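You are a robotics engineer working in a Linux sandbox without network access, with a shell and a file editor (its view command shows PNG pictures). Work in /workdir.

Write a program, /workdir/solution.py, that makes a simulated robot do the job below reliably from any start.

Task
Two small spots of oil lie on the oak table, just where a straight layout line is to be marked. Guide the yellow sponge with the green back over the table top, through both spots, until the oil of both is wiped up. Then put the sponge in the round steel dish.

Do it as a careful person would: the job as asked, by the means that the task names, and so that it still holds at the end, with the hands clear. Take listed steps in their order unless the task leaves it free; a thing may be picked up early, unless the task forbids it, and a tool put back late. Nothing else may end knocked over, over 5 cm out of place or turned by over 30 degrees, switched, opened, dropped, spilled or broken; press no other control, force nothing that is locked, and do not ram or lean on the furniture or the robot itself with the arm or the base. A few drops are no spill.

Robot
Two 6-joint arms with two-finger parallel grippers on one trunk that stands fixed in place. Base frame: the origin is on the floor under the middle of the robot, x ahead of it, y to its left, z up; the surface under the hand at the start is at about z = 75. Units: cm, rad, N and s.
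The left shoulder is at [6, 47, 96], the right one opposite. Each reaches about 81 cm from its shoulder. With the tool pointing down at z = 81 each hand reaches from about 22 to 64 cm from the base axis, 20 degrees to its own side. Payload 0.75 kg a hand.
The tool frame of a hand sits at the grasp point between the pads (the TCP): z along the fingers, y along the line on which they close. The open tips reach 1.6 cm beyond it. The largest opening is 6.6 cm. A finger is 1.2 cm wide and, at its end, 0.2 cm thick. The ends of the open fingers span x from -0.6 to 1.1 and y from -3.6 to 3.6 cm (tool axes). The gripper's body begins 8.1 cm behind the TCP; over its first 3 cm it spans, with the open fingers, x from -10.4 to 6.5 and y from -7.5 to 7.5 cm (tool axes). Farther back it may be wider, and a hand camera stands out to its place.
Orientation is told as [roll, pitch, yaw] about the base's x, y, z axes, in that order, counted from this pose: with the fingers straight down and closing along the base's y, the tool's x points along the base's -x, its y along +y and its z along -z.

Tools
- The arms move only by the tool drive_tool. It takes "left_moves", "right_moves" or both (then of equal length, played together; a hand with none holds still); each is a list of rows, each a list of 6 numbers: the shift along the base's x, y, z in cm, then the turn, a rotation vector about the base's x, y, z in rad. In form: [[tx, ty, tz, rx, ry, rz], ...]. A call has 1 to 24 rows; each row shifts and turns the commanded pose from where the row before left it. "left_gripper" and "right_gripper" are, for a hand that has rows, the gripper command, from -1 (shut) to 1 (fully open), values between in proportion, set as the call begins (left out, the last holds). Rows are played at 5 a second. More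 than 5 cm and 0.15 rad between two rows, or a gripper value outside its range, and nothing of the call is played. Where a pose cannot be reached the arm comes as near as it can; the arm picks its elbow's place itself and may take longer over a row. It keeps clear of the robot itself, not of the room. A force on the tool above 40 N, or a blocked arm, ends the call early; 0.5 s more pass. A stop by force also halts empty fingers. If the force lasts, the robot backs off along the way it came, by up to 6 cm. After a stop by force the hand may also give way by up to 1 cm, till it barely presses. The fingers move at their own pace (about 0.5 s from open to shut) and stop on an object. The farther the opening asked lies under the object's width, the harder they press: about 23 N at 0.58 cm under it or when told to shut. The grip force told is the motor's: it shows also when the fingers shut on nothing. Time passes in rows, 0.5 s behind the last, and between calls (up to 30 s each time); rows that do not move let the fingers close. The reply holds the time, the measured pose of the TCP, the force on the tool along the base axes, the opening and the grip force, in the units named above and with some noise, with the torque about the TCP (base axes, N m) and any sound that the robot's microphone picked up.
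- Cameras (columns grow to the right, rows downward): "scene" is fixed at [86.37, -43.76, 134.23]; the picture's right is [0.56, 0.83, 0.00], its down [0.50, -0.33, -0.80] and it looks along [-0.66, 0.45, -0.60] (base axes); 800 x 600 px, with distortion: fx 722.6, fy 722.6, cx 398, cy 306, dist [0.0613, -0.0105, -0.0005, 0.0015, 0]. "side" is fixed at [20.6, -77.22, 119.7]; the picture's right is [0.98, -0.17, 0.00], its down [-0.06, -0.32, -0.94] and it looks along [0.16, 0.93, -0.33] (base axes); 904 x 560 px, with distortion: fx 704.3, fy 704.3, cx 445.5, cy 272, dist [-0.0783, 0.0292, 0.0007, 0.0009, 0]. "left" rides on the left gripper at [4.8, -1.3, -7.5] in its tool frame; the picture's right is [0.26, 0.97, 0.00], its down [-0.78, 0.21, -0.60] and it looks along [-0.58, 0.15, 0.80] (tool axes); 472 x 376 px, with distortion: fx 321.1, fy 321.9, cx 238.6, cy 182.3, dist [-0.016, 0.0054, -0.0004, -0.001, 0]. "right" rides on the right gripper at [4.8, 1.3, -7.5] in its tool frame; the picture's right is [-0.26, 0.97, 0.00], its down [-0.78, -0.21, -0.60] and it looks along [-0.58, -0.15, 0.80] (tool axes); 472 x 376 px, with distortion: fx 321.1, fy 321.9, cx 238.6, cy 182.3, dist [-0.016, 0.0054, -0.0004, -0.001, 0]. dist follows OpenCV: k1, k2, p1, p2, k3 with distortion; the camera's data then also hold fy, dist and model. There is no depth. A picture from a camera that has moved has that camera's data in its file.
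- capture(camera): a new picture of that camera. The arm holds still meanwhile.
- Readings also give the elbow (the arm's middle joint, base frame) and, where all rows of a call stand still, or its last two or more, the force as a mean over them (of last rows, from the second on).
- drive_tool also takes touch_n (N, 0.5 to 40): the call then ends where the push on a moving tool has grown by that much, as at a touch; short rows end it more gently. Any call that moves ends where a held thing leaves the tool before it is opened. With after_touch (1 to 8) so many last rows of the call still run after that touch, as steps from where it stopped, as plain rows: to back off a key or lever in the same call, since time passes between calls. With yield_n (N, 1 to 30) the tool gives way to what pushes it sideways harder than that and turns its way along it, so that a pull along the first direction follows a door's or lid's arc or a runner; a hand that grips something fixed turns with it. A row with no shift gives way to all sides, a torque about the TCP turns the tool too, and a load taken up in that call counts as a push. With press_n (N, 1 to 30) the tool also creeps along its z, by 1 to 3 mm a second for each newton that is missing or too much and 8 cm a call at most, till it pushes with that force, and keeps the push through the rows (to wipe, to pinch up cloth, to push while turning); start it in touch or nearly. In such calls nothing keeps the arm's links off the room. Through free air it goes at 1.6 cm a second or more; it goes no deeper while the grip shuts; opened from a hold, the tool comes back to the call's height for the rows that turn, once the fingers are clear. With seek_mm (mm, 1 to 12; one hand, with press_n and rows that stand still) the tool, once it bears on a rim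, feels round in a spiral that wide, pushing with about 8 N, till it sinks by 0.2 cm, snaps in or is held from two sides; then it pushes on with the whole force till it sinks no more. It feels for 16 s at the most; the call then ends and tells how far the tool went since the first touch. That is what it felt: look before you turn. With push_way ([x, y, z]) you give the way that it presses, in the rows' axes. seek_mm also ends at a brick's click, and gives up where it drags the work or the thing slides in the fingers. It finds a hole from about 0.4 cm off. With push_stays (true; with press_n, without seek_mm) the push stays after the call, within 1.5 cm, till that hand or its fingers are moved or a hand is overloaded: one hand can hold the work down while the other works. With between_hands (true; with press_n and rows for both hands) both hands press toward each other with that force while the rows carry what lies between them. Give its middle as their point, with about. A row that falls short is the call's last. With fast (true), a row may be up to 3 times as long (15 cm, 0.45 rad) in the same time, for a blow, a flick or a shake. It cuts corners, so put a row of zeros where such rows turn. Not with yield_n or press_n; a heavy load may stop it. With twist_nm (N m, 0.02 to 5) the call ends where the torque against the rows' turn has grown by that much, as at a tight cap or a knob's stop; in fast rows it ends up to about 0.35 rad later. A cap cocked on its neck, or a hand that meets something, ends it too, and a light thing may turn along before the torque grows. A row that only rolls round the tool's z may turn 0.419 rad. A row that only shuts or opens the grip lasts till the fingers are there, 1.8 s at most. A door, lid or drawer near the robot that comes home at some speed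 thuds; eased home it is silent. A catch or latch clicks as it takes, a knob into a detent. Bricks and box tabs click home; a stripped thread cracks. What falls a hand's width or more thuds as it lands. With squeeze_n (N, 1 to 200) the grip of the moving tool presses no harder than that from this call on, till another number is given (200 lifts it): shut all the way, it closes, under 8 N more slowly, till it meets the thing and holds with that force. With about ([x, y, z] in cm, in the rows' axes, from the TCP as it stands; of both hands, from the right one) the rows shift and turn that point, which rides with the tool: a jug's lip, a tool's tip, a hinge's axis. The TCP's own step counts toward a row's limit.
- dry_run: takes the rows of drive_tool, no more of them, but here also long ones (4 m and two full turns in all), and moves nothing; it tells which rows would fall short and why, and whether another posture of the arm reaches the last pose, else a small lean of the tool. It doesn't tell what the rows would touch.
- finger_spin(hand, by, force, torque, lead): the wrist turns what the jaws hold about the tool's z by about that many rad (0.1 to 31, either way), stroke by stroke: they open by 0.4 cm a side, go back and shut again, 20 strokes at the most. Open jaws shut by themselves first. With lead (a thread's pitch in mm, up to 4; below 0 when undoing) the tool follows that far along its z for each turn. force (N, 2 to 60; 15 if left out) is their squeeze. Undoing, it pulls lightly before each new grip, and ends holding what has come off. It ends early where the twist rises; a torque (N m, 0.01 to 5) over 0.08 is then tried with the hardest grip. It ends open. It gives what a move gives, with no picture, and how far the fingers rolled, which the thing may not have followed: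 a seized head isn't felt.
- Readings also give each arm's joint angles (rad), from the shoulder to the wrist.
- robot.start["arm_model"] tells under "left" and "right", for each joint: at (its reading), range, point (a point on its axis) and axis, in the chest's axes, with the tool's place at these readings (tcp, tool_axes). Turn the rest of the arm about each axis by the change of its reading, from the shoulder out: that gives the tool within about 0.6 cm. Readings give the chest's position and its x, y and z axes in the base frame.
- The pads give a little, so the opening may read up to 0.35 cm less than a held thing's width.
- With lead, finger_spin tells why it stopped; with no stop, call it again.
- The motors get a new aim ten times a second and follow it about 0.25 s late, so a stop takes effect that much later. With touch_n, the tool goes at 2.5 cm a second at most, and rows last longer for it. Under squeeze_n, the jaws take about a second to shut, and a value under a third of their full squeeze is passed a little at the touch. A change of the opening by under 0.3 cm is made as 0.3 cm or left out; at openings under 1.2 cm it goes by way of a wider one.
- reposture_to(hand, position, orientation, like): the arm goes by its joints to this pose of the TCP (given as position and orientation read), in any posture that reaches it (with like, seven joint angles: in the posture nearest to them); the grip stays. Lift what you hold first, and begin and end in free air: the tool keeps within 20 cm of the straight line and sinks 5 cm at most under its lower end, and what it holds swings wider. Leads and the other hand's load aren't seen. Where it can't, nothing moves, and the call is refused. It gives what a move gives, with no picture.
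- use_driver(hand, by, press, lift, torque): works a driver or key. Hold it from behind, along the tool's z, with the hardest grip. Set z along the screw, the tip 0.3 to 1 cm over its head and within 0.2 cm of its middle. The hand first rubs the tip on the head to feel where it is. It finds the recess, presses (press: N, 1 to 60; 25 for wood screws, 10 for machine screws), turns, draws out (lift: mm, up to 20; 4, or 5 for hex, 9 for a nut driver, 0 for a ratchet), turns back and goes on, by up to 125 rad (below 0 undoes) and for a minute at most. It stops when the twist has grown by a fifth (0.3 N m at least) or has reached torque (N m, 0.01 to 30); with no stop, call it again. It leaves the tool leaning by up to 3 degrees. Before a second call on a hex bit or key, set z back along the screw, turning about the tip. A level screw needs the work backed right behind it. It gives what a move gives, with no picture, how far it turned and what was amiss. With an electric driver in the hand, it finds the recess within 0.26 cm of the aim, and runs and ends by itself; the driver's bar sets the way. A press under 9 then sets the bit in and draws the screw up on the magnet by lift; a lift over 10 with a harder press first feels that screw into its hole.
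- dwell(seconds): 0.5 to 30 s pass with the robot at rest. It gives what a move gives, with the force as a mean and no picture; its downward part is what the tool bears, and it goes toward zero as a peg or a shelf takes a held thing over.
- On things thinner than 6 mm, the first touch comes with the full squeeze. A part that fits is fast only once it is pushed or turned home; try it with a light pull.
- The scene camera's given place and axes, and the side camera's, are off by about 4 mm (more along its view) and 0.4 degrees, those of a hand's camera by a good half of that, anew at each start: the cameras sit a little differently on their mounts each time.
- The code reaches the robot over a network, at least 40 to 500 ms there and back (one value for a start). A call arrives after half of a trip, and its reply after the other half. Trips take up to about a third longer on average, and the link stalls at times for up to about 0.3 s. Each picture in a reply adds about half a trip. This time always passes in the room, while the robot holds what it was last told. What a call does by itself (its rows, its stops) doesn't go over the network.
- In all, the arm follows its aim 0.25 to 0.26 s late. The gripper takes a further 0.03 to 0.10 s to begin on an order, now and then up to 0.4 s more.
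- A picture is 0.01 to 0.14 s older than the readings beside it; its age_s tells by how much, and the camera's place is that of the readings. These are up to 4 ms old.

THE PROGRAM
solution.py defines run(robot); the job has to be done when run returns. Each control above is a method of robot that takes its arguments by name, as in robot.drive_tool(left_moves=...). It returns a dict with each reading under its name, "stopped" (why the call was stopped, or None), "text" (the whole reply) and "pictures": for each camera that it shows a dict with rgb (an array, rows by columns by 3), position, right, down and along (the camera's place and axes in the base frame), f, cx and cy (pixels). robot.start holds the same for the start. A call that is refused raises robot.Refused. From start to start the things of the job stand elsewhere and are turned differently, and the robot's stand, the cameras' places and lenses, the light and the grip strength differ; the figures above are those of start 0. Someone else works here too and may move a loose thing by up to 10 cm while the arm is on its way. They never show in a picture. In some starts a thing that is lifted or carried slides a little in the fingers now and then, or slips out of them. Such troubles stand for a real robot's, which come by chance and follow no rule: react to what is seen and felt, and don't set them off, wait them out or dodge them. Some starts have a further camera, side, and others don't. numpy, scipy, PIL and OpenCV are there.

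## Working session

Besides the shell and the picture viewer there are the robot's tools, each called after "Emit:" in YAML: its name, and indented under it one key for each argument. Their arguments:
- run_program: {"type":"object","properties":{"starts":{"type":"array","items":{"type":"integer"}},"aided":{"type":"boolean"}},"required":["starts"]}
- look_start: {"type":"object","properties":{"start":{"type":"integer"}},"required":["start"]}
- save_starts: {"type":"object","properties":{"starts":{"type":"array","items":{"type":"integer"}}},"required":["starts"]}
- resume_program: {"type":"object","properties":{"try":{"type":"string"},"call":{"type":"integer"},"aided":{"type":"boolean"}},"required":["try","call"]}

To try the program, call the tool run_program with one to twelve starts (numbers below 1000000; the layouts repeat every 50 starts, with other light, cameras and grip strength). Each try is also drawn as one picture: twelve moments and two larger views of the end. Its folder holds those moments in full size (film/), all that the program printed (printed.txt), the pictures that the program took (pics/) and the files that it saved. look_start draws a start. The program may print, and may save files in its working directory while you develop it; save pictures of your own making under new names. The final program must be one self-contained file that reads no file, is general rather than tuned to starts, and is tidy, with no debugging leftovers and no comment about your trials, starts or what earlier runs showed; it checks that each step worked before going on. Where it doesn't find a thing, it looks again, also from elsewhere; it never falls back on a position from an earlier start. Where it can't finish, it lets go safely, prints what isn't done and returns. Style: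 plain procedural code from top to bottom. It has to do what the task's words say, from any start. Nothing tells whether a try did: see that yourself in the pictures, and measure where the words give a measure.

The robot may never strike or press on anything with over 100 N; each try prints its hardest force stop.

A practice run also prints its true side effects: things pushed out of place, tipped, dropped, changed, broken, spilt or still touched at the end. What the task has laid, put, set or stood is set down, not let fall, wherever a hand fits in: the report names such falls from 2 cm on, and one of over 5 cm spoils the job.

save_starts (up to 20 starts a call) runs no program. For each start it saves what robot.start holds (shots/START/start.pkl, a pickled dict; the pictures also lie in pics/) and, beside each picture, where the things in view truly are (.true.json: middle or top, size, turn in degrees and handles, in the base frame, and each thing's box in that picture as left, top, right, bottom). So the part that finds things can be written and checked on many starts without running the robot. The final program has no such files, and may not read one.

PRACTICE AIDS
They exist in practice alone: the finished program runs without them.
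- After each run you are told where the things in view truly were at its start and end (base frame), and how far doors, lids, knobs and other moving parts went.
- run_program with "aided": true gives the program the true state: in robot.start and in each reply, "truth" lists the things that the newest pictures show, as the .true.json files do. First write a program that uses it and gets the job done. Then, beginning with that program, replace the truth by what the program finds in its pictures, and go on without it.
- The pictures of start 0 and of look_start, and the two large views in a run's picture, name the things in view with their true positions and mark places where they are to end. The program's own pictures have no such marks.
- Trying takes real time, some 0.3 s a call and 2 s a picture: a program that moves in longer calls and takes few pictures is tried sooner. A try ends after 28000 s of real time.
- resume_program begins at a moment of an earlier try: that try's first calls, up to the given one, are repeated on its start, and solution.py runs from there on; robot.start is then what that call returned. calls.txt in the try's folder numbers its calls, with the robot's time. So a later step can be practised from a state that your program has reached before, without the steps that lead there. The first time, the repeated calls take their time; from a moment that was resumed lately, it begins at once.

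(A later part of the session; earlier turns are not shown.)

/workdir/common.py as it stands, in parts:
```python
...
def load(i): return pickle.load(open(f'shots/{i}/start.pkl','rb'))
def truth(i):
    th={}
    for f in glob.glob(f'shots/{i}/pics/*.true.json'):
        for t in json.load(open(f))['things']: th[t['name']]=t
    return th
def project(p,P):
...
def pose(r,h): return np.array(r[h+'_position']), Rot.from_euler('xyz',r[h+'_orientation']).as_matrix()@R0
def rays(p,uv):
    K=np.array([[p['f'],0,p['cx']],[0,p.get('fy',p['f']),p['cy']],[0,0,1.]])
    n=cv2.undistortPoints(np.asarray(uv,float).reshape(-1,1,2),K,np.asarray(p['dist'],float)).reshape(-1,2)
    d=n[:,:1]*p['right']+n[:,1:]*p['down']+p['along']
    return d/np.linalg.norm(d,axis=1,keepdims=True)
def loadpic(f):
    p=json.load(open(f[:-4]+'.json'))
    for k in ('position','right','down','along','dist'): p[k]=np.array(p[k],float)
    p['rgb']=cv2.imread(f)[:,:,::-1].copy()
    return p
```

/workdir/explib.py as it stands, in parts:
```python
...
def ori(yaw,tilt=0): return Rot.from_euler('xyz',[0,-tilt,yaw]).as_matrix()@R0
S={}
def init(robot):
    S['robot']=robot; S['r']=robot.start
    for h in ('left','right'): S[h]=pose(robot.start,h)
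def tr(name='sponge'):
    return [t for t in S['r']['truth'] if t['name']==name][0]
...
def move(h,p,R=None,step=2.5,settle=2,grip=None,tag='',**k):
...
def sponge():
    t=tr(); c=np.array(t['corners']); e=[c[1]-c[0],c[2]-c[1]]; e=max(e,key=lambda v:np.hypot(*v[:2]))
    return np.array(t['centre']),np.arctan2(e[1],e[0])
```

```bash
cd /workdir; python3 - <<'EOF'
from common import *
# outline of the fingers near the tips, from clean pictures
for h,i in (('left',2),('left',5),('left',11),('right',0),('right',4),('right',2)):
    s=load(i); p=s['pictures'][h]; P,R=pose(s,h)
    g=cv2.resize(p['rgb'][:,:,0].astype(np.float32),None,fx=4,fy=4,interpolation=cv2.INTER_CUBIC)
    o=(p['position']-P)@R
    cs=[];A=[]
    for y in (-3.3,3.3):
        u=project(p,P+R@np.array([0.4,y,1.6]))
        x0,y0=int(u[0]-70)*4,int(u[1]-45)*4
        w=g[y0:y0+520,x0:x0+560]
        t=(np.percentile(w,10)+np.percentile(w,80))/2
        m=cv2.morphologyEx((w<t).astype(np.uint8),cv2.MORPH_OPEN,np.ones((3,3)))
        c=max(cv2.findContours(m,cv2.RETR_EXTERNAL,cv2.CHAIN_APPROX_NONE)[0],key=cv2.contourArea)[:,0]
        c=(c+[x0,y0]+0.5)/4-0.5
        d=rays(p,c)@R
        q=o+d*((1.6-o[2])/d[:,2:]); yy=q[:,1]*np.sign(y)
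        a=np.argmax(q[:,0]*0.7-yy); A.append(d[a]); cs.append((c,d,a))
    # camera position so that the rear corners are at nominal places
    M=np.zeros((3,3));b=np.zeros(3)
    for d,y in zip(A,(-3.3,3.3)):
        Q=np.eye(3)-np.outer(d,d); M+=Q; b+=Q@np.array([0.85,y,1.6])
    o2=np.linalg.solve(M,b); print(h,i,'cam',o2-o)
    for (c,d,a),y in zip(cs,(-3.3,3.3)):
        q=o2+d*((y-o2[1])/d[:,1:2])
        n=len(c); sg=1 if (y>0) else -1
        print('  inner',np.round(q[(a+sg*np.array([0,50,100,125,150,200,250,300]))%n][:,[0,2]],2).tolist())
        nrm=np.array([1,0,0.35]); q=o2+d*(((np.array([0.85,0,1.6])-o2)@nrm)/(d@nrm))[:,None]
        print('  outer',np.round(q[(a-sg*np.array([15,30,50,100,150,200]))%n][:,[1,2]],2).tolist())
EOF
```

```text
left 2 cam [ 0.192 -0.059 -0.291]
  inner [[0.86, 1.6], [0.43, 1.65], [-0.02, 1.7], [-0.18, 1.55], [-0.2, 1.16], [-0.26, 0.48], [-0.31, -0.14], [-0.39, -0.65]]
  outer [[-3.46, 1.81], [-3.5, 1.49], [-3.5, 0.95], [-3.54, -0.11], [-3.54, -1.04], [-3.55, -1.74]]
  inner [[0.84, 1.6], [0.33, 1.62], [-0.14, 1.54], [-0.2, 1.24], [-0.26, 0.95], [-0.37, 0.41], [-0.48, -0.09], [-0.59, -0.56]]
  outer [[3.47, 1.67], [3.46, 1.37], [3.38, 0.85], [3.24, -0.21], [3.06, -1.16], [2.94, -1.88]]
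left 5 cam [ 0.314  0.11  -0.215]
  inner [[0.86, 1.6], [0.44, 1.62], [0.01, 1.64], [-0.16, 1.53], [-0.2, 1.18], [-0.25, 0.49], [-0.31, -0.11], [-0.36, -0.65]]
  outer [[-3.48, 1.88], [-3.52, 1.59], [-3.51, 1.03], [-3.53, -0.0], [-3.56, -0.77], [-3.57, -1.44]]
  inner [[0.84, 1.6], [0.35, 1.59], [-0.15, 1.56], [-0.21, 1.25], [-0.27, 0.98], [-0.38, 0.44], [-0.47, -0.08], [-0.91, -0.19]]
  outer [[3.42, 1.57], [3.43, 1.3], [3.35, 0.76], [3.19, -0.36], [3.11, -1.15], [3.05, -1.8]]
left 11 cam [ 0.017 -0.155  0.045]
  inner [[0.87, 1.61], [0.43, 1.72], [0.01, 1.73], [-0.15, 1.63], [-0.18, 1.25], [-0.23, 0.58], [-0.27, -0.04], [-0.31, -0.6]]
  outer [[-3.48, 1.94], [-3.51, 1.6], [-3.51, 1.03], [-3.54, -0.01], [-3.56, -0.83], [-3.66, -1.24]]
  inner [[0.83, 1.59], [0.35, 1.6], [-0.12, 1.55], [-0.2, 1.28], [-0.26, 1.01], [-0.36, 0.48], [-0.47, -0.0], [-0.57, -0.46]]
  outer [[3.41, 1.56], [3.34, 1.16], [3.24, 0.65], [3.09, -0.32], [3.43, -0.36], [4.04, -0.0]]
right 0 cam [-0.188 -0.115 -0.064]
  inner [[0.84, 1.59], [0.37, 1.59], [-0.12, 1.58], [-0.19, 1.31], [-0.26, 1.04], [-0.37, 0.51], [-0.47, 0.01], [-0.57, -0.45]]
  outer [[-3.34, 1.41], [-3.27, 1.01], [-3.15, 0.44], [-2.87, -0.78], [-2.66, -1.71], [-2.5, -2.42]]
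  inner [[0.86, 1.61], [0.48, 1.61], [0.08, 1.62], [-0.1, 1.58], [-0.15, 1.24], [-0.22, 0.57], [-0.29, -0.02], [-0.49, -0.33]]
  outer [[3.56, 2.21], [3.61, 1.98], [3.55, 1.24], [3.47, -0.05], [3.41, -1.02], [3.36, -1.77]]
right 4 cam [-0.354  0.044  0.176]
  inner [[0.85, 1.6], [0.39, 1.61], [-0.09, 1.62], [-0.19, 1.39], [-0.25, 1.13], [-0.36, 0.61], [-0.47, 0.12], [-0.56, -0.33]]
  outer [[-3.46, 1.67], [-3.36, 1.23], [-3.2, 0.62], [-2.83, -0.67], [-2.64, -1.5], [-2.42, -2.26]]
  inner [[0.85, 1.6], [0.46, 1.66], [0.08, 1.65], [-0.12, 1.65], [-0.18, 1.33], [-0.26, 0.69], [-0.31, 0.08], [-0.36, -0.46]]
  outer [[3.49, 1.95], [3.5, 1.59], [3.45, 0.88], [3.36, -0.43], [3.32, -1.33], [3.27, -2.06]]
right 2 cam [1.059 1.398 0.179]
  inner [[1.37, 4.04], [0.79, 4.05], [0.18, 4.06], [0.04, 3.78], [-0.03, 3.43], [-0.17, 2.76], [-0.3, 2.15], [-0.43, 1.57]]
  outer [[-23.78, 42.02], [-22.68, 38.61], [-21.58, 35.0], [-18.56, 26.49], [-17.03, 21.51], [-15.65, 17.42]]
  inner [[32.58, -42.78], [-17.18, 22.48], [-1.77, 2.34], [0.09, -0.1], [1.21, -1.5], [2.3, -2.76], [3.09, -3.79], [3.52, -4.31]]
  outer [[2.61, -2.68], [2.67, -2.54], [2.76, -2.47], [2.98, -2.13], [3.25, -1.85], [3.51, -1.68]]
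```

```bash
cd /workdir; cat > tipcal.py <<'EOF'
from common import *
from scipy.ndimage import map_coordinates
from scipy.optimize import minimize
def outline(G):
    xa,xb,th,ax,ay,bx,by=G
    segs=[]
    for s in (-1,1):
        pts=np.array([[xa+ax,3.3+th+ay,0.2],[xa,3.3+th,1.6],[xa,3.3,1.6],[xb,3.3,1.6],[xb+bx,3.3+by,0.2]])*[1,s,1]
        for a,b in ((0,1),(2,3),(3,4)):
            segs.append((pts[a],pts[b],np.array([0.4,s*3.5,0.6])))
    return segs
def score_fn(p,P,R):
    img=cv2.GaussianBlur(np.log(p['rgb'][:,:,0].astype(np.float32)+40),(0,0),0.8)
    def f(G,offs):
        pts=[];nr=[]
        for a,b,c in outline(G):
            t=np.linspace(0.1,0.9,10)[:,None]; pts.append(a+(b-a)*t)
            ua,ub,uc=project(p,P+np.array([a,b,c])@R.T)
            n=np.array([ub[1]-ua[1],ua[0]-ub[0]]); n/=np.linalg.norm(n)
            if n@(uc-ua)>0: n=-n
            nr+= [n]*10
        pts=np.vstack(pts); nr=np.array(nr)
        uv=project(p,P+(pts[None]-offs[:,None])@R.T)
        s=lambda u: map_coordinates(img,[u[...,1],u[...,0]],order=1,mode='nearest')
        return (s(uv+1.5*nr)-s(uv-1.5*nr)).mean(1)
    return f
def search(f,G):
    best=np.zeros(3)
    for span,n in ((0.6,17),(0.1,9),(0.03,7)):
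        g=np.linspace(-span,span,n); offs=best+np.stack(np.meshgrid(g,g,g),-1).reshape(-1,3)
        sc=f(G,offs); best=offs[np.argmax(sc)]
    return best,sc.max()
if __name__=='__main__':
    G=np.array([0.85,-0.15,0.15,0.25,0.35,-0.2,0.0])
    data=[]
    for i in range(40):
        s=load(i)
        for h in ('left','right'): data.append((i,h,score_fn(s['pictures'][h],*pose(s,h))))
    for it in range(3):
        res=[search(f,G) for i,h,f in data]
        offs=np.array([r[0] for r in res]); sc=np.array([r[1] for r in res])
        print(G,'score',sc.mean(),sc.min(),'L',offs[0::2].mean(0),offs[0::2].std(0),'R',offs[1::2].mean(0),offs[1::2].std(0))
        o=minimize(lambda g:-sum(f(g,r[0][None])[0] for (i,h,f),r in zip(data[:30],res)),G,method='Powell',options=dict(maxiter=3,xtol=1e-2))
        G=o.x
    print(np.c_[offs,sc][:40])
EOF
time python3 tipcal.py
```

```text
[ 0.85 -0.15  0.15  0.25  0.35 -0.2   0.  ] score 0.66422117 0.45620462 L [-0.011  0.046 -0.02 ] [0.165 0.176 0.23 ] R [-0.015 -0.019 -0.085] [0.189 0.141 0.184]
[ 0.803 -0.186  0.165  0.336  0.467 -0.283  0.039] score 0.7386843 0.5278729 L [-0.015  0.043 -0.   ] [0.163 0.174 0.224] R [-0.022 -0.017 -0.062] [0.19  0.14  0.182]
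[ 0.799 -0.19   0.199  0.315  0.516 -0.345  0.073] score 0.7444397 0.5279713 L [-0.013  0.039 -0.001] [0.163 0.173 0.22 ] R [-0.021 -0.014 -0.06 ] [0.19  0.141 0.183]
[[ 0.06   0.    -0.22   0.807]
 [-0.24  -0.125 -0.06   0.744]
 [ 0.175  0.2   -0.01   0.691]
 [ 0.015  0.185 -0.19   0.689]
 [ 0.15  -0.06  -0.31   0.822]
 [-0.56  -0.01   0.435  0.768]
 [-0.14  -0.36  -0.01   0.791]
 [-0.16   0.065 -0.13   0.736]
 [-0.05  -0.21   0.065  0.717]
 [-0.39   0.04   0.15   0.876]
 [ 0.275  0.115 -0.21   0.868]
 [ 0.075 -0.15   0.06   0.627]
 [ 0.16  -0.05   0.04   0.684]
 [-0.075 -0.065  0.05   0.656]
 [ 0.215  0.175  0.075  0.848]
 [-0.04  -0.185 -0.065  0.674]
 [-0.09   0.1   -0.095  0.685]
 [-0.285 -0.235  0.235  0.635]
 [-0.015 -0.325 -0.385  0.689]
 [-0.175  0.085 -0.01   0.611]
 [-0.215  0.075  0.215  0.717]
 [-0.075 -0.035  0.095  0.736]
 [-0.025 -0.16   0.025  0.71 ]
 [-0.075 -0.35  -0.035  0.739]
 [-0.135  0.22   0.155  0.545]
 [-0.06  -0.225  0.16   0.786]
 [ 0.065  0.375 -0.13   0.905]
 [ 0.14   0.05  -0.08   0.701]
 [-0.425 -0.09   0.285  0.773]
 [ 0.34   0.15  -0.13   0.588]
 [ 0.09   0.465  0.15   0.808]
 [ 0.185 -0.115  0.055  0.638]
 [ 0.05  -0.04  -0.14   0.758]
 [ 0.04   0.19  -0.08   0.725]
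 [-0.06  -0.075  0.235  0.851]
 [ 0.    -0.165 -0.1    0.86 ]
 [ 0.     0.05   0.125  0.797]
 [ 0.265  0.025 -0.065  0.799]
 [-0.24   0.21   0.525  0.78 ]
 [-0.175 -0.115  0.065  0.767]]
real	0m24.961s
user	0m22.702s
sys	0m2.117s
```

```bash
cd /workdir; cat > spfit.py <<'EOF'
from common import *
from scipy.ndimage import map_coordinates
from scipy.optimize import least_squares
TABLE=75.; 
def on_plane(p,uv,z):
    d=rays(p,uv); return p['position']+d*((z-p['position'][2])/np.minimum(d[:,2:],-1e-3))
def green_edges(p):
    """per green patch: outline pixels, and those of them that are a free edge"""
    rgb=cv2.GaussianBlur(p['rgb'].astype(np.float32),(0,0),0.8)
    r,g,b=rgb[...,0],rgb[...,1],rgb[...,2]
    m=((g>1.15*r+2)&(g>1.08*b+1)).astype(np.uint8)
    m=cv2.morphologyEx(cv2.morphologyEx(m,cv2.MORPH_CLOSE,np.ones((3,3))),cv2.MORPH_OPEN,np.ones((3,3)))
    out=[]
    for c in cv2.findContours(m,cv2.RETR_EXTERNAL,cv2.CHAIN_APPROX_NONE)[0]:
        if cv2.contourArea(c)<200: continue
        c=c[:,0].astype(float)
        t=np.roll(c,-4,0)-np.roll(c,4,0); n=np.c_[-t[:,1],t[:,0]]; n/=np.linalg.norm(n,axis=1,keepdims=True)+1e-9
        s=np.arange(-3,5.1,0.5)
        uv=c[:,None]+s[None,:,None]*n[:,None]
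        prof=map_coordinates(r,[uv[...,1],uv[...,0]],order=1,mode='nearest')
        lo,hi=prof[:,0],prof[:,-3]
        frac=np.clip((prof[:,:-2]-lo[:,None])/np.maximum(hi-lo,1)[:,None],0,1)
        e=c+n*(s[-3]+0.25-0.5*frac.sum(1))[:,None]
        h,w=m.shape
        free=(hi>lo+35)&(hi>1.8*lo)&(c[:,0]>4)&(c[:,1]>4)&(c[:,0]<w-5)&(c[:,1]<h-5)
        out.append((c,e[free]))
    return out
def gap(q,o,d,G):
    L,W,rad,th=G
    R=Rot.from_euler('xyz',[q[4],q[5],0]).as_matrix()@Rot.from_euler('z',q[3]).as_matrix()
    o=(o-q[:3])@R; d=d@R
    gs=[]
    for z in (-0.1,-th/2,-th):
        t=(z-o[2])/np.minimum(d[:,2],-1e-3)
        a=np.abs(o[:2]+t[:,None]*d[:,:2])-(np.array([L,W])/2-rad)
        gs.append((np.linalg.norm(np.maximum(a,0),axis=1)+np.minimum(a.max(1),0)-rad)/t)
    return np.min(gs,0)
def fit(p,e,q0,G,sz=0.01,st=0.001):
    d=rays(p,e); o=p['position']; w=np.sqrt(60/len(e))
    def res(q): return np.r_[gap(q,o,d,G)*p['f']*w,(q[2]-q0[2])/sz*0.5,q[4:]/st*0.5]
    r=least_squares(res,q0,loss='soft_l1',f_scale=0.5,x_scale=[1,1,1,.2,.2,.2])
    return r.x,gap(r.x,o,d,G)*p['f']
def coarse(p):
    best=None
    for c,e in green_edges(p):
        xy=on_plane(p,c,TABLE+3.2)[:,:2].astype(np.float32)
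        a=cv2.contourArea(xy); (cx,cy),(w,h),ang=cv2.minAreaRect(xy)
        if 30<a<90 and (best is None or a>best[0]): best=(a,np.array([cx,cy,TABLE+3.2,np.radians(ang+(90 if h>w else 0)),0,0]),e)
    return best
if __name__=='__main__':
    G=[9,6,0.8,0.6]
    D=[]
    for i in range(40):
        s=load(i); t=truth(i)['sponge']
        c=np.array(t['corners']); e=max([c[1]-c[0],c[2]-c[1]],key=lambda v:np.hypot(*v[:2])); ya=np.arctan2(e[1],e[0])
        line=str(i)
        for cam in ('scene','side','left'):
            p=s['pictures'][cam]; b=coarse(p)
            if b is None: line+=f' | {cam} none'; continue
            q,r=fit(p,b[2],b[1],G,*((2,0.07) if cam=='left' else (0.01,0.001)))
            line+=f' | {cam} a{b[0]:.0f} {np.round(q[:3]-[*t["centre"][:2],78.2],1)} {np.degrees((q[3]-ya+np.pi/2)%np.pi-np.pi/2):.1f} rms {np.sqrt(np.mean(r**2)):.2f}'
            if cam!='left': D.append((p,b[2],q))
        print(line)
    for st in (0,9):
      for k in ('002','009','022','025'):
        fs=sorted(glob.glob(f'runs/004_start{st}/pics/*_left.png'))[1:5]
      for f in fs:
        p=loadpic(f); b=coarse(p)
        c,e=max(green_edges(p),key=lambda x:len(x[1]))
        q0=np.array([37.9,10.3,78.2,2.044,0,0]) if st==0 else np.array([35.8,7.3,78.2,np.radians(153),0,0])
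        q,r=fit(p,e,q0,G,2,0.07); print(f,len(e),q[:3],np.degrees(q[3:]),np.sqrt(np.mean(r**2)),np.percentile(abs(r),90))
        for k in range(8): D.append((p,e,q)) if k==0 else 0
    def tot(g):
        out=[]
        for j,(p,e,q) in enumerate(D):
            if j%5 and j<len(D)-8: continue
            q1,r=fit(p,e,np.r_[q[:2],78.2,q[3],0,0],g,*((2,0.07) if j>=len(D)-8 else (0.3,0.005))); out.append(r*np.sqrt(60/len(e)))
        return np.concatenate(out)
    r=least_squares(lambda g:tot([g[0],6,g[1],g[2]]),[9,0.8,0.6],diff_step=0.02,loss='soft_l1',f_scale=0.5,max_nfev=8); print(r.x,r.cost)
EOF
time python3 spfit.py
```

```text
0 | scene a57 [ 0.6 -0.2  0. ] 0.2 rms 1.14 | side a58 [-0.2  0.1  0. ] 1.6 rms 1.21 | left a57 [-0.  -0.4  1.2] 2.4 rms 0.21
1 | scene a57 [0.3 0.  0. ] -0.8 rms 1.00 | side a53 [ 0.3 -0.4  0. ] 0.1 rms 0.91 | left a35 [-0.2 -0.1  1.2] -1.7 rms 0.10
2 | scene a57 [0.  0.1 0. ] -0.9 rms 1.44 | side a56 [ 0.3 -1.1  0. ] -0.4 rms 0.90 | left a53 [-1.  -0.8  0.9] -1.5 rms 0.12
3 | scene a58 [-0.5 -0.4  0. ] -0.8 rms 1.50 | side a54 [ 0.1 -0.4  0. ] 0.0 rms 0.82 | left a57 [-1.1  1.6  1.3] 7.2 rms 0.14
4 | scene a56 [ 0.4 -0.6  0. ] 0.3 rms 1.12 | side a52 [-0.5 -0.2  0. ] 1.8 rms 0.53 | left a45 [-1.2 -0.1  1.8] 0.8 rms 0.14
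5 | scene a55 [-0.5 -0.8  0. ] -0.4 rms 1.06 | side none | left a54 [-0.4 -0.9  1.5] 0.6 rms 0.13
6 | scene a55 [0.7 0.2 0. ] -1.5 rms 1.05 | side a49 [ 0.5 -1.1  0. ] -0.0 rms 0.80 | left a55 [-0.5 -0.6  1.2] -2.4 rms 0.15
7 | scene a54 [1.9 0.4 0. ] -1.2 rms 0.72 | side a54 [-0.2 -0.1  0. ] -0.1 rms 0.98 | left a55 [-1.1 -1.4  1.6] 1.3 rms 0.12
8 | scene a54 [ 0.2 -0.5  0. ] -0.4 rms 0.98 | side a43 [-0.   0.2  0. ] -3.7 rms 0.93 | left a52 [ 0.8 -0.5  1.7] -1.1 rms 0.16
9 | scene a57 [0.9 0.4 0. ] -1.5 rms 1.15 | side a56 [-0.3 -0.3  0. ] -0.1 rms 1.07 | left a54 [0.8 1.  1.4] -1.6 rms 0.24
10 | scene a54 [ 0.2 -0.1  0. ] 0.5 rms 1.22 | side a56 [-0.6 -0.1  0. ] 2.3 rms 0.80 | left a57 [2.  2.4 2.3] -1.7 rms 0.13
11 | scene a55 [-0.7  0.2  0. ] 1.0 rms 0.97 | side a56 [ 0.3 -0.4  0. ] -0.3 rms 1.10 | left a56 [0.6 0.5 1.1] 0.5 rms 0.17
12 | scene a57 [0.2 0.1 0. ] 0.7 rms 1.26 | side none | left a55 [-1.  -0.2  1.9] 2.2 rms 0.13
13 | scene a56 [ 0.1 -0.2  0. ] 0.8 rms 1.26 | side a57 [-0.6 -1.   0. ] 2.3 rms 0.72 | left a57 [-1.1 -0.5  2.2] 2.3 rms 0.13
14 | scene a56 [-0.6  0.3  0. ] 1.8 rms 0.97 | side a56 [ 0.1 -0.3  0. ] -2.4 rms 0.70 | left a53 [-3.   0.1  2.5] 0.3 rms 0.13
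15 | scene a55 [ 0.3 -0.1  0. ] 0.2 rms 1.35 | side a50 [ 0.1 -1.1  0. ] 1.7 rms 0.51 | left a58 [-0.2 -0.1  1.8] -2.5 rms 0.15
16 | scene a56 [-0.2 -0.4  0. ] 0.7 rms 1.15 | side a55 [-0.1 -0.2  0. ] 0.6 rms 0.80 | left a60 [-0.5 -1.3  2.2] -0.2 rms 0.14
17 | scene a57 [-0.6  0.3  0. ] -1.3 rms 0.92 | side a48 [-0.1  0.8  0. ] 0.5 rms 0.60 | left a59 [-0.   1.1  1.8] -3.5 rms 0.17
18 | scene a59 [-0.5 -0.4  0. ] 0.9 rms 1.32 | side a54 [1.6 0.3 1.1] 0.2 rms 0.73 | left a52 [-2.4 -0.9  1.3] -6.2 rms 0.15
19 | scene a56 [ 0.8 -0.3  0. ] 1.1 rms 1.03 | side a37 [0.1 0.2 0. ] 0.7 rms 5.36 | left a57 [-1.  -0.7  2.3] 3.6 rms 0.14
20 | scene a58 [-0.2  0.1  0. ] -1.0 rms 1.44 | side a57 [-0.   0.4  0. ] 0.9 rms 1.05 | left a57 [-0.4 -1.4  1.5] -4.1 rms 0.14
21 | scene a55 [-0.2 -0.3  0. ] 0.7 rms 0.99 | side a55 [ 0.4 -0.4  0. ] 0.9 rms 0.75 | left a54 [0.5 0.9 1.1] -2.8 rms 0.20
22 | scene a57 [0.7 0.3 0. ] 1.9 rms 1.00 | side a58 [-0.1  0.1  0. ] 0.1 rms 1.45 | left a55 [-0.7  0.7  2.6] 3.7 rms 0.16
23 | scene a56 [ 0.5 -0.6  0. ] -0.5 rms 1.39 | side a58 [-0.8  0.   0. ] 0.1 rms 1.31 | left a59 [0.1 0.5 2.2] 0.3 rms 0.16
24 | scene a56 [-0.9 -0.3  0. ] 1.2 rms 1.04 | side a57 [-0.5  0.   0. ] -0.6 rms 1.01 | left a54 [ 0.1 -0.7  1.1] -2.3 rms 0.14
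25 | scene a58 [-0.3 -0.3  0.1] 0.4 rms 1.47 | side a57 [ 0.  -0.1  0. ] -0.8 rms 0.80 | left a52 [-0.5 -1.8  1.1] -0.2 rms 0.21
26 | scene a55 [0.9 0.1 0. ] 0.7 rms 1.22 | side a46 [ 0.4 -0.3  0. ] 0.0 rms 0.52 | left a54 [-1.7 -0.4  2.1] 3.2 rms 0.13
27 | scene a55 [-0.4 -0.1  0. ] 0.6 rms 1.03 | side a55 [ 0.5 -0.6  0. ] -0.5 rms 0.92 | left a56 [-0.1 -1.4  1.5] -0.9 rms 0.16
28 | scene a57 [-0.1  0.2  0. ] 0.3 rms 1.65 | side a54 [-0.4 -0.5  0. ] -0.9 rms 0.99 | left a55 [-0.1  0.7  1.6] 0.6 rms 0.18
29 | scene a59 [-0.1  0.6  0. ] 0.9 rms 1.80 | side a53 [ 1.6 -0.8  0. ] 0.7 rms 0.87 | left a58 [1.4 0.1 2. ] -0.7 rms 0.23
30 | scene a57 [-0.3 -0.7  0. ] 0.2 rms 1.08 | side a58 [1.7 2.  1.6] 0.0 rms 0.59 | left a57 [0.7 0.5 1.7] -1.5 rms 0.12
31 | scene a56 [ 0.4 -0.3  0. ] 2.0 rms 0.96 | side a46 [-0.5 -0.3  0. ] 1.0 rms 0.98 | left a53 [-1.1 -0.8  1.5] 0.7 rms 0.19
32 | scene a56 [0.2 0.4 0.1] -0.1 rms 1.87 | side a39 [-0.1 -0.8  0. ] 2.6 rms 2.13 | left a54 [-1.7 -0.9  1.6] -1.8 rms 0.13
33 | scene a57 [-0.3  0.5  0. ] 0.1 rms 1.15 | side a58 [-0.1 -0.2  0. ] -2.9 rms 0.84 | left a56 [-1.3 -1.2  1.5] 5.7 rms 0.19
34 | scene a55 [-0.2 -0.3  0. ] -0.9 rms 0.85 | side a56 [ 0.  -0.6  0. ] 0.3 rms 1.01 | left none
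35 | scene a54 [ 0.3 -0.4  0. ] -1.0 rms 1.12 | side a57 [ 0.3 -0.   0. ] -3.4 rms 1.14 | left a55 [-0.1 -1.2  1.5] -3.5 rms 0.15
36 | scene a53 [-0.2  0.1  0. ] 1.3 rms 1.00 | side none | left none
37 | scene a58 [-0.   0.2  0. ] 0.1 rms 1.27 | side a56 [0.4 0.3 0. ] 0.0 rms 1.08 | left a57 [0.7 1.6 2.4] -0.0 rms 0.15
38 | scene a54 [0.3 0.6 0. ] 0.1 rms 1.25 | side a56 [-0.4 -1.4  0. ] 0.1 rms 0.99 | left a44 [-0.1 -1.3  1.1] -0.5 rms 0.17
39 | scene a57 [-0.2 -0.2  0. ] -0.2 rms 1.38 | side a58 [0.3 1.2 0.7] -0.6 rms 0.87 | left a55 [-0.  -1.1  2.5] -2.1 rms 0.11
runs/004_start0/pics/002_left.png 360 [37.87  10.287 79.109] [119.126  -0.245  -1.678] 0.11740411240532524 0.1859457709328541
runs/004_start0/pics/009_left.png 458 [37.763 10.263 78.75 ] [119.097  -0.048  -1.62 ] 0.22533759589356106 0.2431716054890004
runs/004_start0/pics/022_left.png 534 [37.765 10.182 78.58 ] [119.116   0.819  -1.331] 0.4009494114662719 0.5202899255148156
runs/004_start0/pics/025_left.png 564 [37.746 10.157 78.454] [119.103   0.845  -1.303] 0.4773407187890192 0.6795998186801633
runs/004_start9/pics/002_left.png 358 [36.183  7.793 78.955] [149.971   2.719  -2.369] 0.20556675792980408 0.22584408124162955
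runs/004_start9/pics/009_left.png 448 [35.923  7.491 78.614] [149.558   2.918  -2.125] 0.31878358934285556 0.38332565127129153
runs/004_start9/pics/021_left.png 535 [35.835  7.321 78.439] [149.365   3.322  -1.479] 0.4571742910665013 0.7539631416864878
runs/004_start9/pics/024_left.png 544 [35.759  7.215 78.322] [149.237   3.116  -1.56 ] 0.5125157874832156 0.8243204354419293
[8.831 0.751 0.624] 27.010768870146055
real	0m13.160s
user	0m12.956s
sys	0m0.337s
```

```bash
cd /workdir; cat > spfit2.py <<'EOF'
from spfit import *
G=[9.4,6.4,0.8,0.6]
D=[]
for i in range(0,40,2):
    s=load(i)
    p=s['pictures']['scene']; b=coarse(p); D.append((p,b[2],b[1],(0.01,0.001)))
    p=s['pictures']['left']; b=coarse(p)
    if b and b[0]>53: D.append((p,b[2],b[1],(3,0.07)))
for st in (0,9):
    for f in sorted(glob.glob(f'runs/004_start{st}/pics/*_left.png'))[1:4]:
        p=loadpic(f); c,e=max(green_edges(p),key=lambda x:len(x[1]))
        q0=np.array([37.9,10.3,78.2,2.044,0,0]) if st==0 else np.array([35.8,7.3,78.2,np.radians(153),0,0])
        D.append((p,e,q0,(3,0.07)))
def tot(g):
    return np.concatenate([fit(p,e,q,g,*pr)[1]*np.sqrt(60/len(e)) for p,e,q,pr in D])
r=least_squares(tot,G,diff_step=0.01,loss='soft_l1',f_scale=0.5,max_nfev=12); print(r.x,r.cost)
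for p,e,q,pr in D:
    q,rr=fit(p,e,q,r.x,*pr); print(pr,q[:3],np.degrees(q[3:]),np.sqrt(np.mean(rr**2)))
EOF
time python3 spfit2.py
```

```text
[9.37  6.377 0.784 0.696] 42.843968938482476
(0.01, 0.001) [38.395 10.217 78.2  ] [117.868   0.015  -0.012] 0.17546778442958602
(3, 0.07) [38.314 10.047 78.149] [119.191  -0.726  -0.542] 0.11260341073499734
(0.01, 0.001) [40.636 22.42  78.201] [117.296  -0.002   0.001] 0.10790452051685863
(0.01, 0.001) [36.996  1.378 78.2  ] [162.24   -0.      0.027] 0.17095121597096122
(0.01, 0.001) [47.598  3.273 78.196] [122.549  -0.002  -0.154] 0.2849004003839758
(3, 0.07) [47.379  2.512 78.174] [119.631  -0.591   0.132] 0.15582560926250671
(0.01, 0.001) [32.982 16.814 78.195] [126.336  -0.036  -0.619] 0.40517496685241594
(0.01, 0.001) [41.01  19.213 78.196] [111.412  -0.032  -0.04 ] 0.4970776507271768
(3, 0.07) [43.629 21.97  78.934] [109.246   4.512  -0.498] 0.12151341414840863
(0.01, 0.001) [45.642  4.574 78.199] [171.218   0.006  -0.014] 0.150032309177714
(3, 0.07) [45.408  4.216 78.455] [172.604  -1.418   0.672] 0.129424908997521
(0.01, 0.001) [31.966 12.652 78.202] [54.892  0.013  0.057] 0.21394458839089317
(0.01, 0.001) [46.6    0.19  78.199] [167.941  -0.012  -0.015] 0.13248543147894914
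(3, 0.07) [47.408 -0.949 78.881] [167.565  -1.522  -1.704] 0.11339701113943082
(0.01, 0.001) [50.818  9.648 78.206] [23.895  0.241  0.076] 0.43515900029912097
(0.01, 0.001) [46.111 17.035 78.2  ] [133.888  -0.002   0.   ] 0.12077285193815061
(3, 0.07) [46.806 15.847 78.301] [129.579  -0.093   0.293] 0.1265769046284662
(0.01, 0.001) [36.567 16.132 78.202] [23.729  0.02   0.023] 0.16495755749983912
(3, 0.07) [35.668 16.807 78.833] [27.325  0.608  1.981] 0.09975772434354785
(0.01, 0.001) [39.004 13.318 78.201] [92.485  0.002  0.025] 0.2023889044090879
(3, 0.07) [40.628 13.32  77.786] [89.619  0.498 -0.069] 0.11505128587223235
(0.01, 0.001) [42.264 17.202 78.198] [177.454  -0.009  -0.005] 0.2137331493749507
(3, 0.07) [40.901 17.206 78.24 ] [ 0.273 -1.47   0.499] 0.11736978590223156
(0.01, 0.001) [41.375  8.014 78.204] [21.009 -0.011  0.11 ] 0.31914694451388836
(3, 0.07) [42.121  8.854 78.219] [21.375  1.212  1.128] 0.12860006730356746
(0.01, 0.001) [40.726  3.607 78.199] [73.627 -0.017  0.007] 0.2069931291870839
(3, 0.07) [42.596  4.72  78.363] [72.543  2.277 -0.655] 0.1135380250945634
(0.01, 0.001) [45.497  7.518 78.2  ] [57.718  0.005 -0.003] 0.11612440931328499
(3, 0.07) [44.429  6.188 78.559] [57.085 -1.947  2.169] 0.12513945055691206
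(0.01, 0.001) [36.432 16.877 78.201] [45.975  0.023  0.028] 0.24268769902235487
(0.01, 0.001) [30.432  9.351 78.199] [19.083  0.006 -0.011] 0.1450969633503458
(0.01, 0.001) [33.728 18.041 78.198] [144.588   0.024   0.043] 0.23186378544577527
(3, 0.07) [38.141  9.954 78.03 ] [119.136   0.015  -1.563] 0.09057456891476633
(3, 0.07) [38.008  9.947 77.96 ] [119.06   -0.059  -1.532] 0.08952343145973868
(3, 0.07) [37.963  9.938 77.948] [119.037  -0.017  -1.523] 0.0978853015641609
(3, 0.07) [36.574  7.701 77.905] [149.9     2.417  -2.471] 0.09127445171127918
(3, 0.07) [36.258  7.417 77.839] [149.433   2.323  -2.513] 0.09331690846193898
(3, 0.07) [36.085  7.286 77.825] [149.203   2.189  -2.55 ] 0.1210332410964783
real	0m40.019s
user	0m39.821s
sys	0m0.141s
```

```bash
cd /workdir; cat > vis.py <<'EOF'
import cv2
from scipy.ndimage import map_coordinates
from scipy.optimize import least_squares
TABLE=75.
def project(p,P):
    P=np.asarray(P,float)-p['position']
    x=P@p['right'];y=P@p['down'];z=P@p['along']
    z=np.maximum(z,1e-3)
    x=x/z;y=y/z
    k1,k2,p1,p2,k3=p.get('dist',np.zeros(5))
    r2=x*x+y*y; g=1+r2*(k1+r2*(k2+r2*k3))
    xd=x*g+2*p1*x*y+p2*(r2+2*x*x); yd=y*g+p1*(r2+2*y*y)+2*p2*x*y
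    return np.stack([p['f']*xd+p['cx'],p.get('fy',p['f'])*yd+p['cy']],-1)
def rays(p,uv):
    K=np.array([[p['f'],0,p['cx']],[0,p.get('fy',p['f']),p['cy']],[0,0,1.]])
    n=cv2.undistortPoints(np.asarray(uv,float).reshape(-1,1,2),K,np.asarray(p['dist'],float)).reshape(-1,2)
    d=n[:,:1]*p['right']+n[:,1:]*p['down']+p['along']
    return d/np.linalg.norm(d,axis=1,keepdims=True)
def camera_offset(p,P,R):
    img=cv2.GaussianBlur(np.log(p['rgb'][:,:,0].astype(np.float32)+40),(0,0),0.8)
    pts=[];nr=[]
    for s in (-1,1):
        c=np.array([[1.11,4.0,0.2],[0.8,3.5,1.6],[0.8,3.3,1.6],[-0.19,3.3,1.6],[-0.53,3.37,0.2],[0.4,3.5,0.6]])*[1,s,1]
        u=project(p,P+c@R.T)
        for a,b in ((0,1),(2,3),(3,4)):
            pts.append(c[a]+(c[b]-c[a])*np.linspace(0.1,0.9,10)[:,None])
            n=np.array([u[b,1]-u[a,1],u[a,0]-u[b,0]]); n/=np.linalg.norm(n)
            nr+=[-n*np.sign(n@(u[5]-u[a]))]*10
    pts=np.vstack(pts); nr=np.array(nr); best=np.zeros(3)
    s=lambda u: map_coordinates(img,[u[...,1],u[...,0]],order=1,mode='nearest')
    for span,n in ((0.7,19),(0.1,9),(0.03,7)):
        g=np.linspace(-span,span,n); offs=best+np.stack(np.meshgrid(g,g,g),-1).reshape(-1,3)
        uv=project(p,P+(pts[None]-offs[:,None])@R.T)
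        sc=(s(uv+1.5*nr)-s(uv-1.5*nr)).mean(1); best=offs[np.argmax(sc)]
    return best,sc.max()
EOF
sed -n '/^def on_plane/,/^if __name__/p' spfit.py | head -n -1 >> vis.py
cat >> vis.py <<'EOF'
G=[9.4,6.4,0.8,0.7]
def look(h,q0):
    r=S['robot'].capture(camera=h); p=dict(r['pictures'][h]); P,R=pose(S['r'],h)
    if 'truth' in r: S['r']['truth']=r['truth']
    if 'off'+h not in S:
        S['off'+h],sc=camera_offset(p,P,R); print('camera offset',S['off'+h],sc)
    p['position']=p['position']+R@S['off'+h]
    c,e=max(green_edges(p),key=lambda x:len(x[1]))
    q,res=fit(p,e,np.r_[q0[:4],0,0],G,2,0.07)
    T=Rot.from_euler('xyz',[q[4],q[5],0]).as_matrix(); Rs=T@Rot.from_euler('z',q[3]).as_matrix()
    tips=(P+np.array([[0.3,-3.3,1.6],[0.3,3.3,1.6]])@R.T-q[:3])@Rs
    print('   look',q[:3],np.degrees(q[3:]),'rms %.2f'%np.sqrt(np.mean(res**2)),'n',len(e),'tips',tips[0],tips[1],'mid',tips.mean(0), tr()['centre'],tr()['top_z'])
    return q,T,Rs,tips
def servo(h,q,T,Rs,tips,height,lat=0,tilt=0,roll=0,step=0.5,turn=True):
    P,R=pose(S['r'],h); p0,Rc=S[h]
    Rt=Rs@Rot.from_euler('x',roll).as_matrix()@ori(0,tilt) if turn else R
    d=Rot.from_euler('z',q[3]).as_matrix()@(np.array([0,lat,height])-tips.mean(0))
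    tip=np.array([0.3,0,1.6])
    return move(h,p0+d+(R-Rt)@tip,Rt@R.T@Rc,step=step)
EOF
cat explib.py vis.py > solution.py; cat >> solution.py <<'EOF'
def run(robot):
    init(robot); h='left'
    for lat in (0,0.1,-0.1,0.2,-0.2):
        print('=== lat',lat)
        c,a=sponge(); yaw=(a+0.8+np.pi/2)%np.pi-np.pi/2-0.8
        move(h,[c[0],c[1],88],ori(yaw),grip=1)
        move(h,[c[0],c[1],84],ori(yaw))
        L=look(h,np.r_[c[:2],78.2,yaw])
        servo(h,*L,2.0,lat); L=look(h,L[0])
        servo(h,*L,0.9,lat); L=look(h,L[0])
        for k in range(3):
            servo(h,*L,0.4,lat,turn=False); L=look(h,L[0])
            if abs(L[3].mean(0)[1]-lat)<0.03: break
        servo(h,*L,-0.8,lat,step=0.2,turn=False); L=look(h,L[0])
        move(h,S[h][0]+[0,0,-1.3],step=0.2); L=look(h,L[0])
        print(tr())
EOF
```

```text
(no output)
```

Emit:
run_program:
  starts: [0,9]
  aided: true

```text
start 0: the program ran to its end; ended at 101 s after 83 calls; force stops 0; side effects: sponge is still touched; sponge was laid on the spill, not wiped over it; picture: runs/005_start0/film.png
truly, at the start (base frame, cm): sponge middle [37.9, 10.3, 76.6]; parts dish top [52.0, -10.0, 76.4], turned -90.0 degrees; hex key middle [49.5, 24.0, 75.2], turned -86.0 degrees; steel parts dish middle [52.0, -10.0, 77.1], turned -90.0 degrees; green practice cube middle [49.3, 34.7, 76.8], turned -88.0 degrees; blue practice cube middle [49.3, 38.5, 76.8], turned -90.0 degrees; cube tray middle [51.2, 38.5, 75.8], turned -90.0 degrees; black practice cube middle [53.1, 38.5, 76.8], turned -89.0 degrees; red practice cube middle [49.3, 42.3, 76.8], turned -92.0 degrees; yellow practice cube middle [53.1, 42.3, 76.8], turned -91.0 degrees
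truly, at the end (base frame, cm): sponge middle [35.8, 12.3, 76.9]; parts dish top [52.0, -10.0, 76.4], turned -90.0 degrees; hex key middle [49.5, 24.0, 75.2], turned -86.0 degrees; green practice cube middle [49.3, 34.7, 76.8], turned -88.0 degrees; steel parts dish middle [52.0, -10.0, 77.1], turned -90.0 degrees; blue practice cube middle [49.3, 38.5, 76.8], turned -90.0 degrees; cube tray middle [51.2, 38.5, 75.8], turned -90.0 degrees; black practice cube middle [53.1, 38.5, 76.8], turned -89.0 degrees; red practice cube middle [49.3, 42.3, 76.8], turned -92.0 degrees; yellow practice cube middle [53.1, 42.3, 76.8], turned -91.0 degrees; thumb screw middle [52.5, 49.8, 76.4], turned -90.0 degrees; yellow stop box middle [68.5, 40.4, 82.3], turned -90.0 degrees; yellow box stop release knob middle [68.5, 39.7, 87.4], turned to -0.0 degrees (shut 0.0, open 40.0)
truly, parts that move: yellow box stop release knob turns from 0 (shut) to 40 (open) degrees: -0 at the start, -0 to -0 on the way, -0 at the end
8.9}
=== lat -0.2
 left t 82.4 p [33.85 10.9  86.59] err [-0.75  0.4  -1.41] rerr [ 1.19  2.23 -0.23] F [-3.0, 2.4, -9.0] w 6.59 0.0 None
 left t 84.0 p [34.3  10.39 84.65] err [-0.3  -0.11  0.65] rerr [-0.85  0.71 -0.31] F [2.3, -4.4, 5.7] w 6.59 0.0 None
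   look [35.58 11.93 78.24] [-58.43  -0.13  -1.53] rms 0.10 n 420 tips [ 0.27 -5.1   4.98] [0.59 1.49 4.71] mid [ 0.43 -1.8   4.85] [35.5, 12.2, 76.6] 78.2
 left t 87.0 p [35.68 11.63 81.74] err [-0.01 -0.06  0.58] rerr [-1.01  0.76 -0.17] F [3.3, -4.4, 4.7] w 6.59 0.0 None
   look [35.55 11.87 78.2 ] [-58.5   -0.18  -1.49] rms 0.10 n 500 tips [ 0.05 -3.25  1.94] [0.02 3.35 1.93] mid [0.04 0.05 1.93] [35.5, 12.2, 76.6] 78.2
 left t 89.2 p [35.48 11.74 80.84] err [0.03 0.15 0.72] rerr [-1.13  0.78  0.24] F [3.3, -3.1, 4.9] w 6.59 0.1 None
   look [35.53 11.91 78.19] [-58.49  -0.15  -1.54] rms 0.10 n 537 tips [-0.12 -3.38  1.06] [-0.16  3.22  1.05] mid [-0.14 -0.08  1.05] [35.5, 12.2, 76.6] 78.2
 left t 91.1 p [35.44 11.8  79.95] err [0.02 0.39 0.48] rerr [-0.79  1.    0.13] F [-3.2, 4.1, 4.5] w 6.59 0.0 None
   look [35.5  11.9  78.18] [-58.53  -0.14  -1.52] rms 0.10 n 577 tips [-0.2  -3.37  0.18] [-0.24  3.23  0.17] mid [-0.22 -0.07  0.17] [35.5, 12.2, 76.6] 78.2
 left t 92.9 p [35.33 11.58 79.97] err [-0.1   0.43  0.27] rerr [-0.69  1.06 -0.15] F [-10.0, 13.6, 1.5] w 6.59 0.1 None
   look [35.51 11.89 78.17] [-58.53  -0.13  -1.53] rms 0.11 n 547 tips [-0.11 -3.58  0.21] [-0.11  3.02  0.2 ] mid [-0.11 -0.28  0.21] [35.5, 12.2, 76.6] 78.2
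 left t 94.6 p [35.42 11.46 80.17] err [-0.14  0.36  0.28] rerr [-0.6   1.12 -0.15] F [-10.9, 13.4, 1.5] w 6.59 0.1 None
   look [35.5  11.89 78.2 ] [-58.54  -0.13  -1.5 ] rms 0.17 n 561 tips [ 0.04 -3.56  0.38] [0.03 3.04 0.37] mid [ 0.04 -0.26  0.38] [35.5, 12.2, 76.6] 78.2
 left t 97.4 p [35.56 11.31 79.25] err [-0.03  0.15  0.54] rerr [-0.88  0.81 -0.16] F [0.5, 0.7, 5.9] w 6.59 0.0 None
   look [35.54 11.86 78.18] [-59.01  -0.14  -0.49] rms 1.45 n 564 tips [ 0.23 -3.54 -0.58] [ 0.17  3.06 -0.48] mid [ 0.2  -0.24 -0.53] [35.6, 12.2, 76.6] 78.3
 left t 100.3 p [35.7  11.25 78.06] err [0.11 0.09 0.65] rerr [-1.01  0.59 -0.27] F [0.0, 0.9, 7.2] w 6.59 0.0 None
   look [35.94 12.01 78.4 ] [-60.24  -4.07   6.95] rms 8.11 n 650 tips [ 0.34 -3.53 -2.54] [ 0.18  2.98 -1.46] mid [ 0.26 -0.28 -2.  ] [35.8, 12.3, 76.9] 79.1
{'name': 'sponge', 'centre': [35.8, 12.3, 76.9], 'corners': [[40.7, 10.1, 77.7], [36.5, 17.7, 77.8], [30.8, 14.8, 76.4], [35.2, 6.9, 76.0]], 'top_z': 79.1}

start 9: the program ran to its end; ended at 85 s after 73 calls; force stops 0; side effects: sponge is still touched; sponge was laid on the spill, not wiped over it; picture: runs/005_start9/film.png
truly, at the start (base frame, cm): sponge middle [35.8, 7.3, 76.6]; parts dish top [52.0, -10.0, 76.4], turned -90.0 degrees; hex key middle [49.5, 24.0, 75.2], turned -86.0 degrees; steel parts dish middle [52.0, -10.0, 77.1], turned -90.0 degrees; green practice cube middle [49.3, 34.7, 76.8], turned -88.0 degrees; blue practice cube middle [49.3, 38.5, 76.8], turned -90.0 degrees; cube tray middle [51.2, 38.5, 75.8], turned -90.0 degrees; black practice cube middle [53.1, 38.5, 76.8], turned -89.0 degrees; red practice cube middle [49.3, 42.3, 76.8], turned -92.0 degrees; yellow practice cube middle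 [53.1, 42.3, 76.8], turned -91.0 degrees
truly, at the end (base frame, cm): sponge middle [34.6, 7.1, 76.7]; parts dish top [52.0, -10.0, 76.4], turned -90.0 degrees; hex key middle [49.5, 24.0, 75.2], turned -86.0 degrees; steel parts dish middle [52.0, -10.0, 77.1], turned -90.0 degrees; green practice cube middle [49.3, 34.7, 76.8], turned -88.0 degrees; blue practice cube middle [49.3, 38.5, 76.8], turned -90.0 degrees; cube tray middle [51.2, 38.5, 75.8], turned -90.0 degrees; black practice cube middle [53.1, 38.5, 76.8], turned -89.0 degrees; red practice cube middle [49.3, 42.3, 76.8], turned -92.0 degrees; yellow practice cube middle [53.1, 42.3, 76.8], turned -91.0 degrees
4.6   5.93 78.5 ] [-27.19  11.43  -6.32] rms 2.76 n 538 tips [ 0.18 -3.16 -1.23] [ 0.31  3.34 -2.38] mid [ 0.24  0.09 -1.81] [34.5, 6.7, 77.0] 79.3
{'name': 'sponge', 'centre': [34.5, 6.7, 77.0], 'corners': [[39.9, 7.9, 76.2], [31.6, 11.4, 76.6], [29.3, 5.4, 77.8], [37.4, 2.1, 77.7]], 'top_z': 79.3}
=== lat -0.2
 left t 70.2 p [34.24  7.12 86.43] err [-0.26  0.42 -1.57] rerr [ 1.37  1.47 -0.52] F [-2.0, 1.8, -8.7] w 6.6 0.1 None
 left t 71.7 p [34.59  6.61 84.65] err [ 0.09 -0.09  0.65] rerr [-0.64 -0.04 -0.46] F [2.8, -2.9, 4.8] w 6.6 0.0 None
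   look [34.95  6.91 78.25] [-28.57   2.2   -2.59] rms 0.10 n 423 tips [-0.05 -3.49  5.04] [-0.66  3.07  4.62] mid [-0.36 -0.21  4.83] [34.5, 7.0, 76.6] 78.2
 left t 74.4 p [34.88  6.76 81.58] err [0.15 0.32 0.41] rerr [-0.44  0.29  0.05] F [-4.6, 8.9, 3.8] w 6.6 0.1 None
   look [34.83  6.72 78.28] [-28.73   2.12  -2.54] rms 0.19 n 509 tips [-0.18 -3.06  1.69] [-0.26  3.54  1.7 ] mid [-0.22  0.24  1.7 ] [34.5, 7.0, 76.6] 78.2
 left t 76.2 p [34.8   6.34 80.68] err [0.09 0.39 0.3 ] rerr [-0.12  0.39 -0.22] F [-5.5, 8.1, 3.6] w 6.6 0.1 None
   look [34.8   6.62 78.29] [-28.8    2.09  -2.64] rms 0.13 n 542 tips [-0.13 -3.41  0.79] [-0.1   3.19  0.81] mid [-0.12 -0.11  0.8 ] [34.5, 7.0, 76.6] 78.2
 left t 77.8 p [34.79  6.3  80.17] err [0.02 0.48 0.19] rerr [ 0.02  0.52 -0.33] F [-8.5, 15.3, 3.5] w 6.6 0.1 None
   look [34.76  6.61 78.3 ] [-28.84   2.08  -2.65] rms 0.12 n 562 tips [-0.11 -3.45  0.26] [-0.07  3.15  0.3 ] mid [-0.09 -0.15  0.28] [34.5, 7.0, 76.6] 78.2
 left t 79.5 p [34.86  6.19 80.25] err [0.04 0.47 0.15] rerr [-0.12  0.39 -0.33] F [-8.6, 15.6, 2.2] w 6.6 0.1 None
   look [34.75  6.61 78.3 ] [-28.83   2.05  -2.63] rms 0.16 n 556 tips [ 0.01 -3.5   0.34] [0.05 3.1  0.37] mid [ 0.03 -0.2   0.36] [34.5, 7.0, 76.6] 78.2
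 left t 82.1 p [34.9   6.1  79.41] err [0.11 0.36 0.47] rerr [-0.12  0.39 -0.33] F [-6.5, 12.0, 4.9] w 6.6 0.0 None
   look [34.76  6.56 78.27] [-29.14   1.91  -2.14] rms 1.75 n 560 tips [ 0.06 -3.56 -0.49] [ 0.06  3.04 -0.42] mid [ 0.06 -0.26 -0.45] [34.5, 7.0, 76.6] 78.2
 left t 85.0 p [35.05  5.91 78.37] err [0.26 0.17 0.73] rerr [-0.52 -0.1  -0.34] F [-0.7, 2.9, 8.0] w 6.6 0.0 None
   look [34.85  6.6  78.35] [-30.3   -0.8    0.35] rms 7.73 n 622 tips [ 0.33 -3.68 -1.83] [ 0.18  2.91 -1.36] mid [ 0.26 -0.38 -1.59] [34.6, 7.1, 76.7] 78.7
{'name': 'sponge', 'centre': [34.6, 7.1, 76.7], 'corners': [[39.9, 7.9, 77.8], [32.2, 11.9, 77.9], [29.1, 6.4, 75.9], [37.2, 2.3, 75.5]], 'top_z': 78.7}
```

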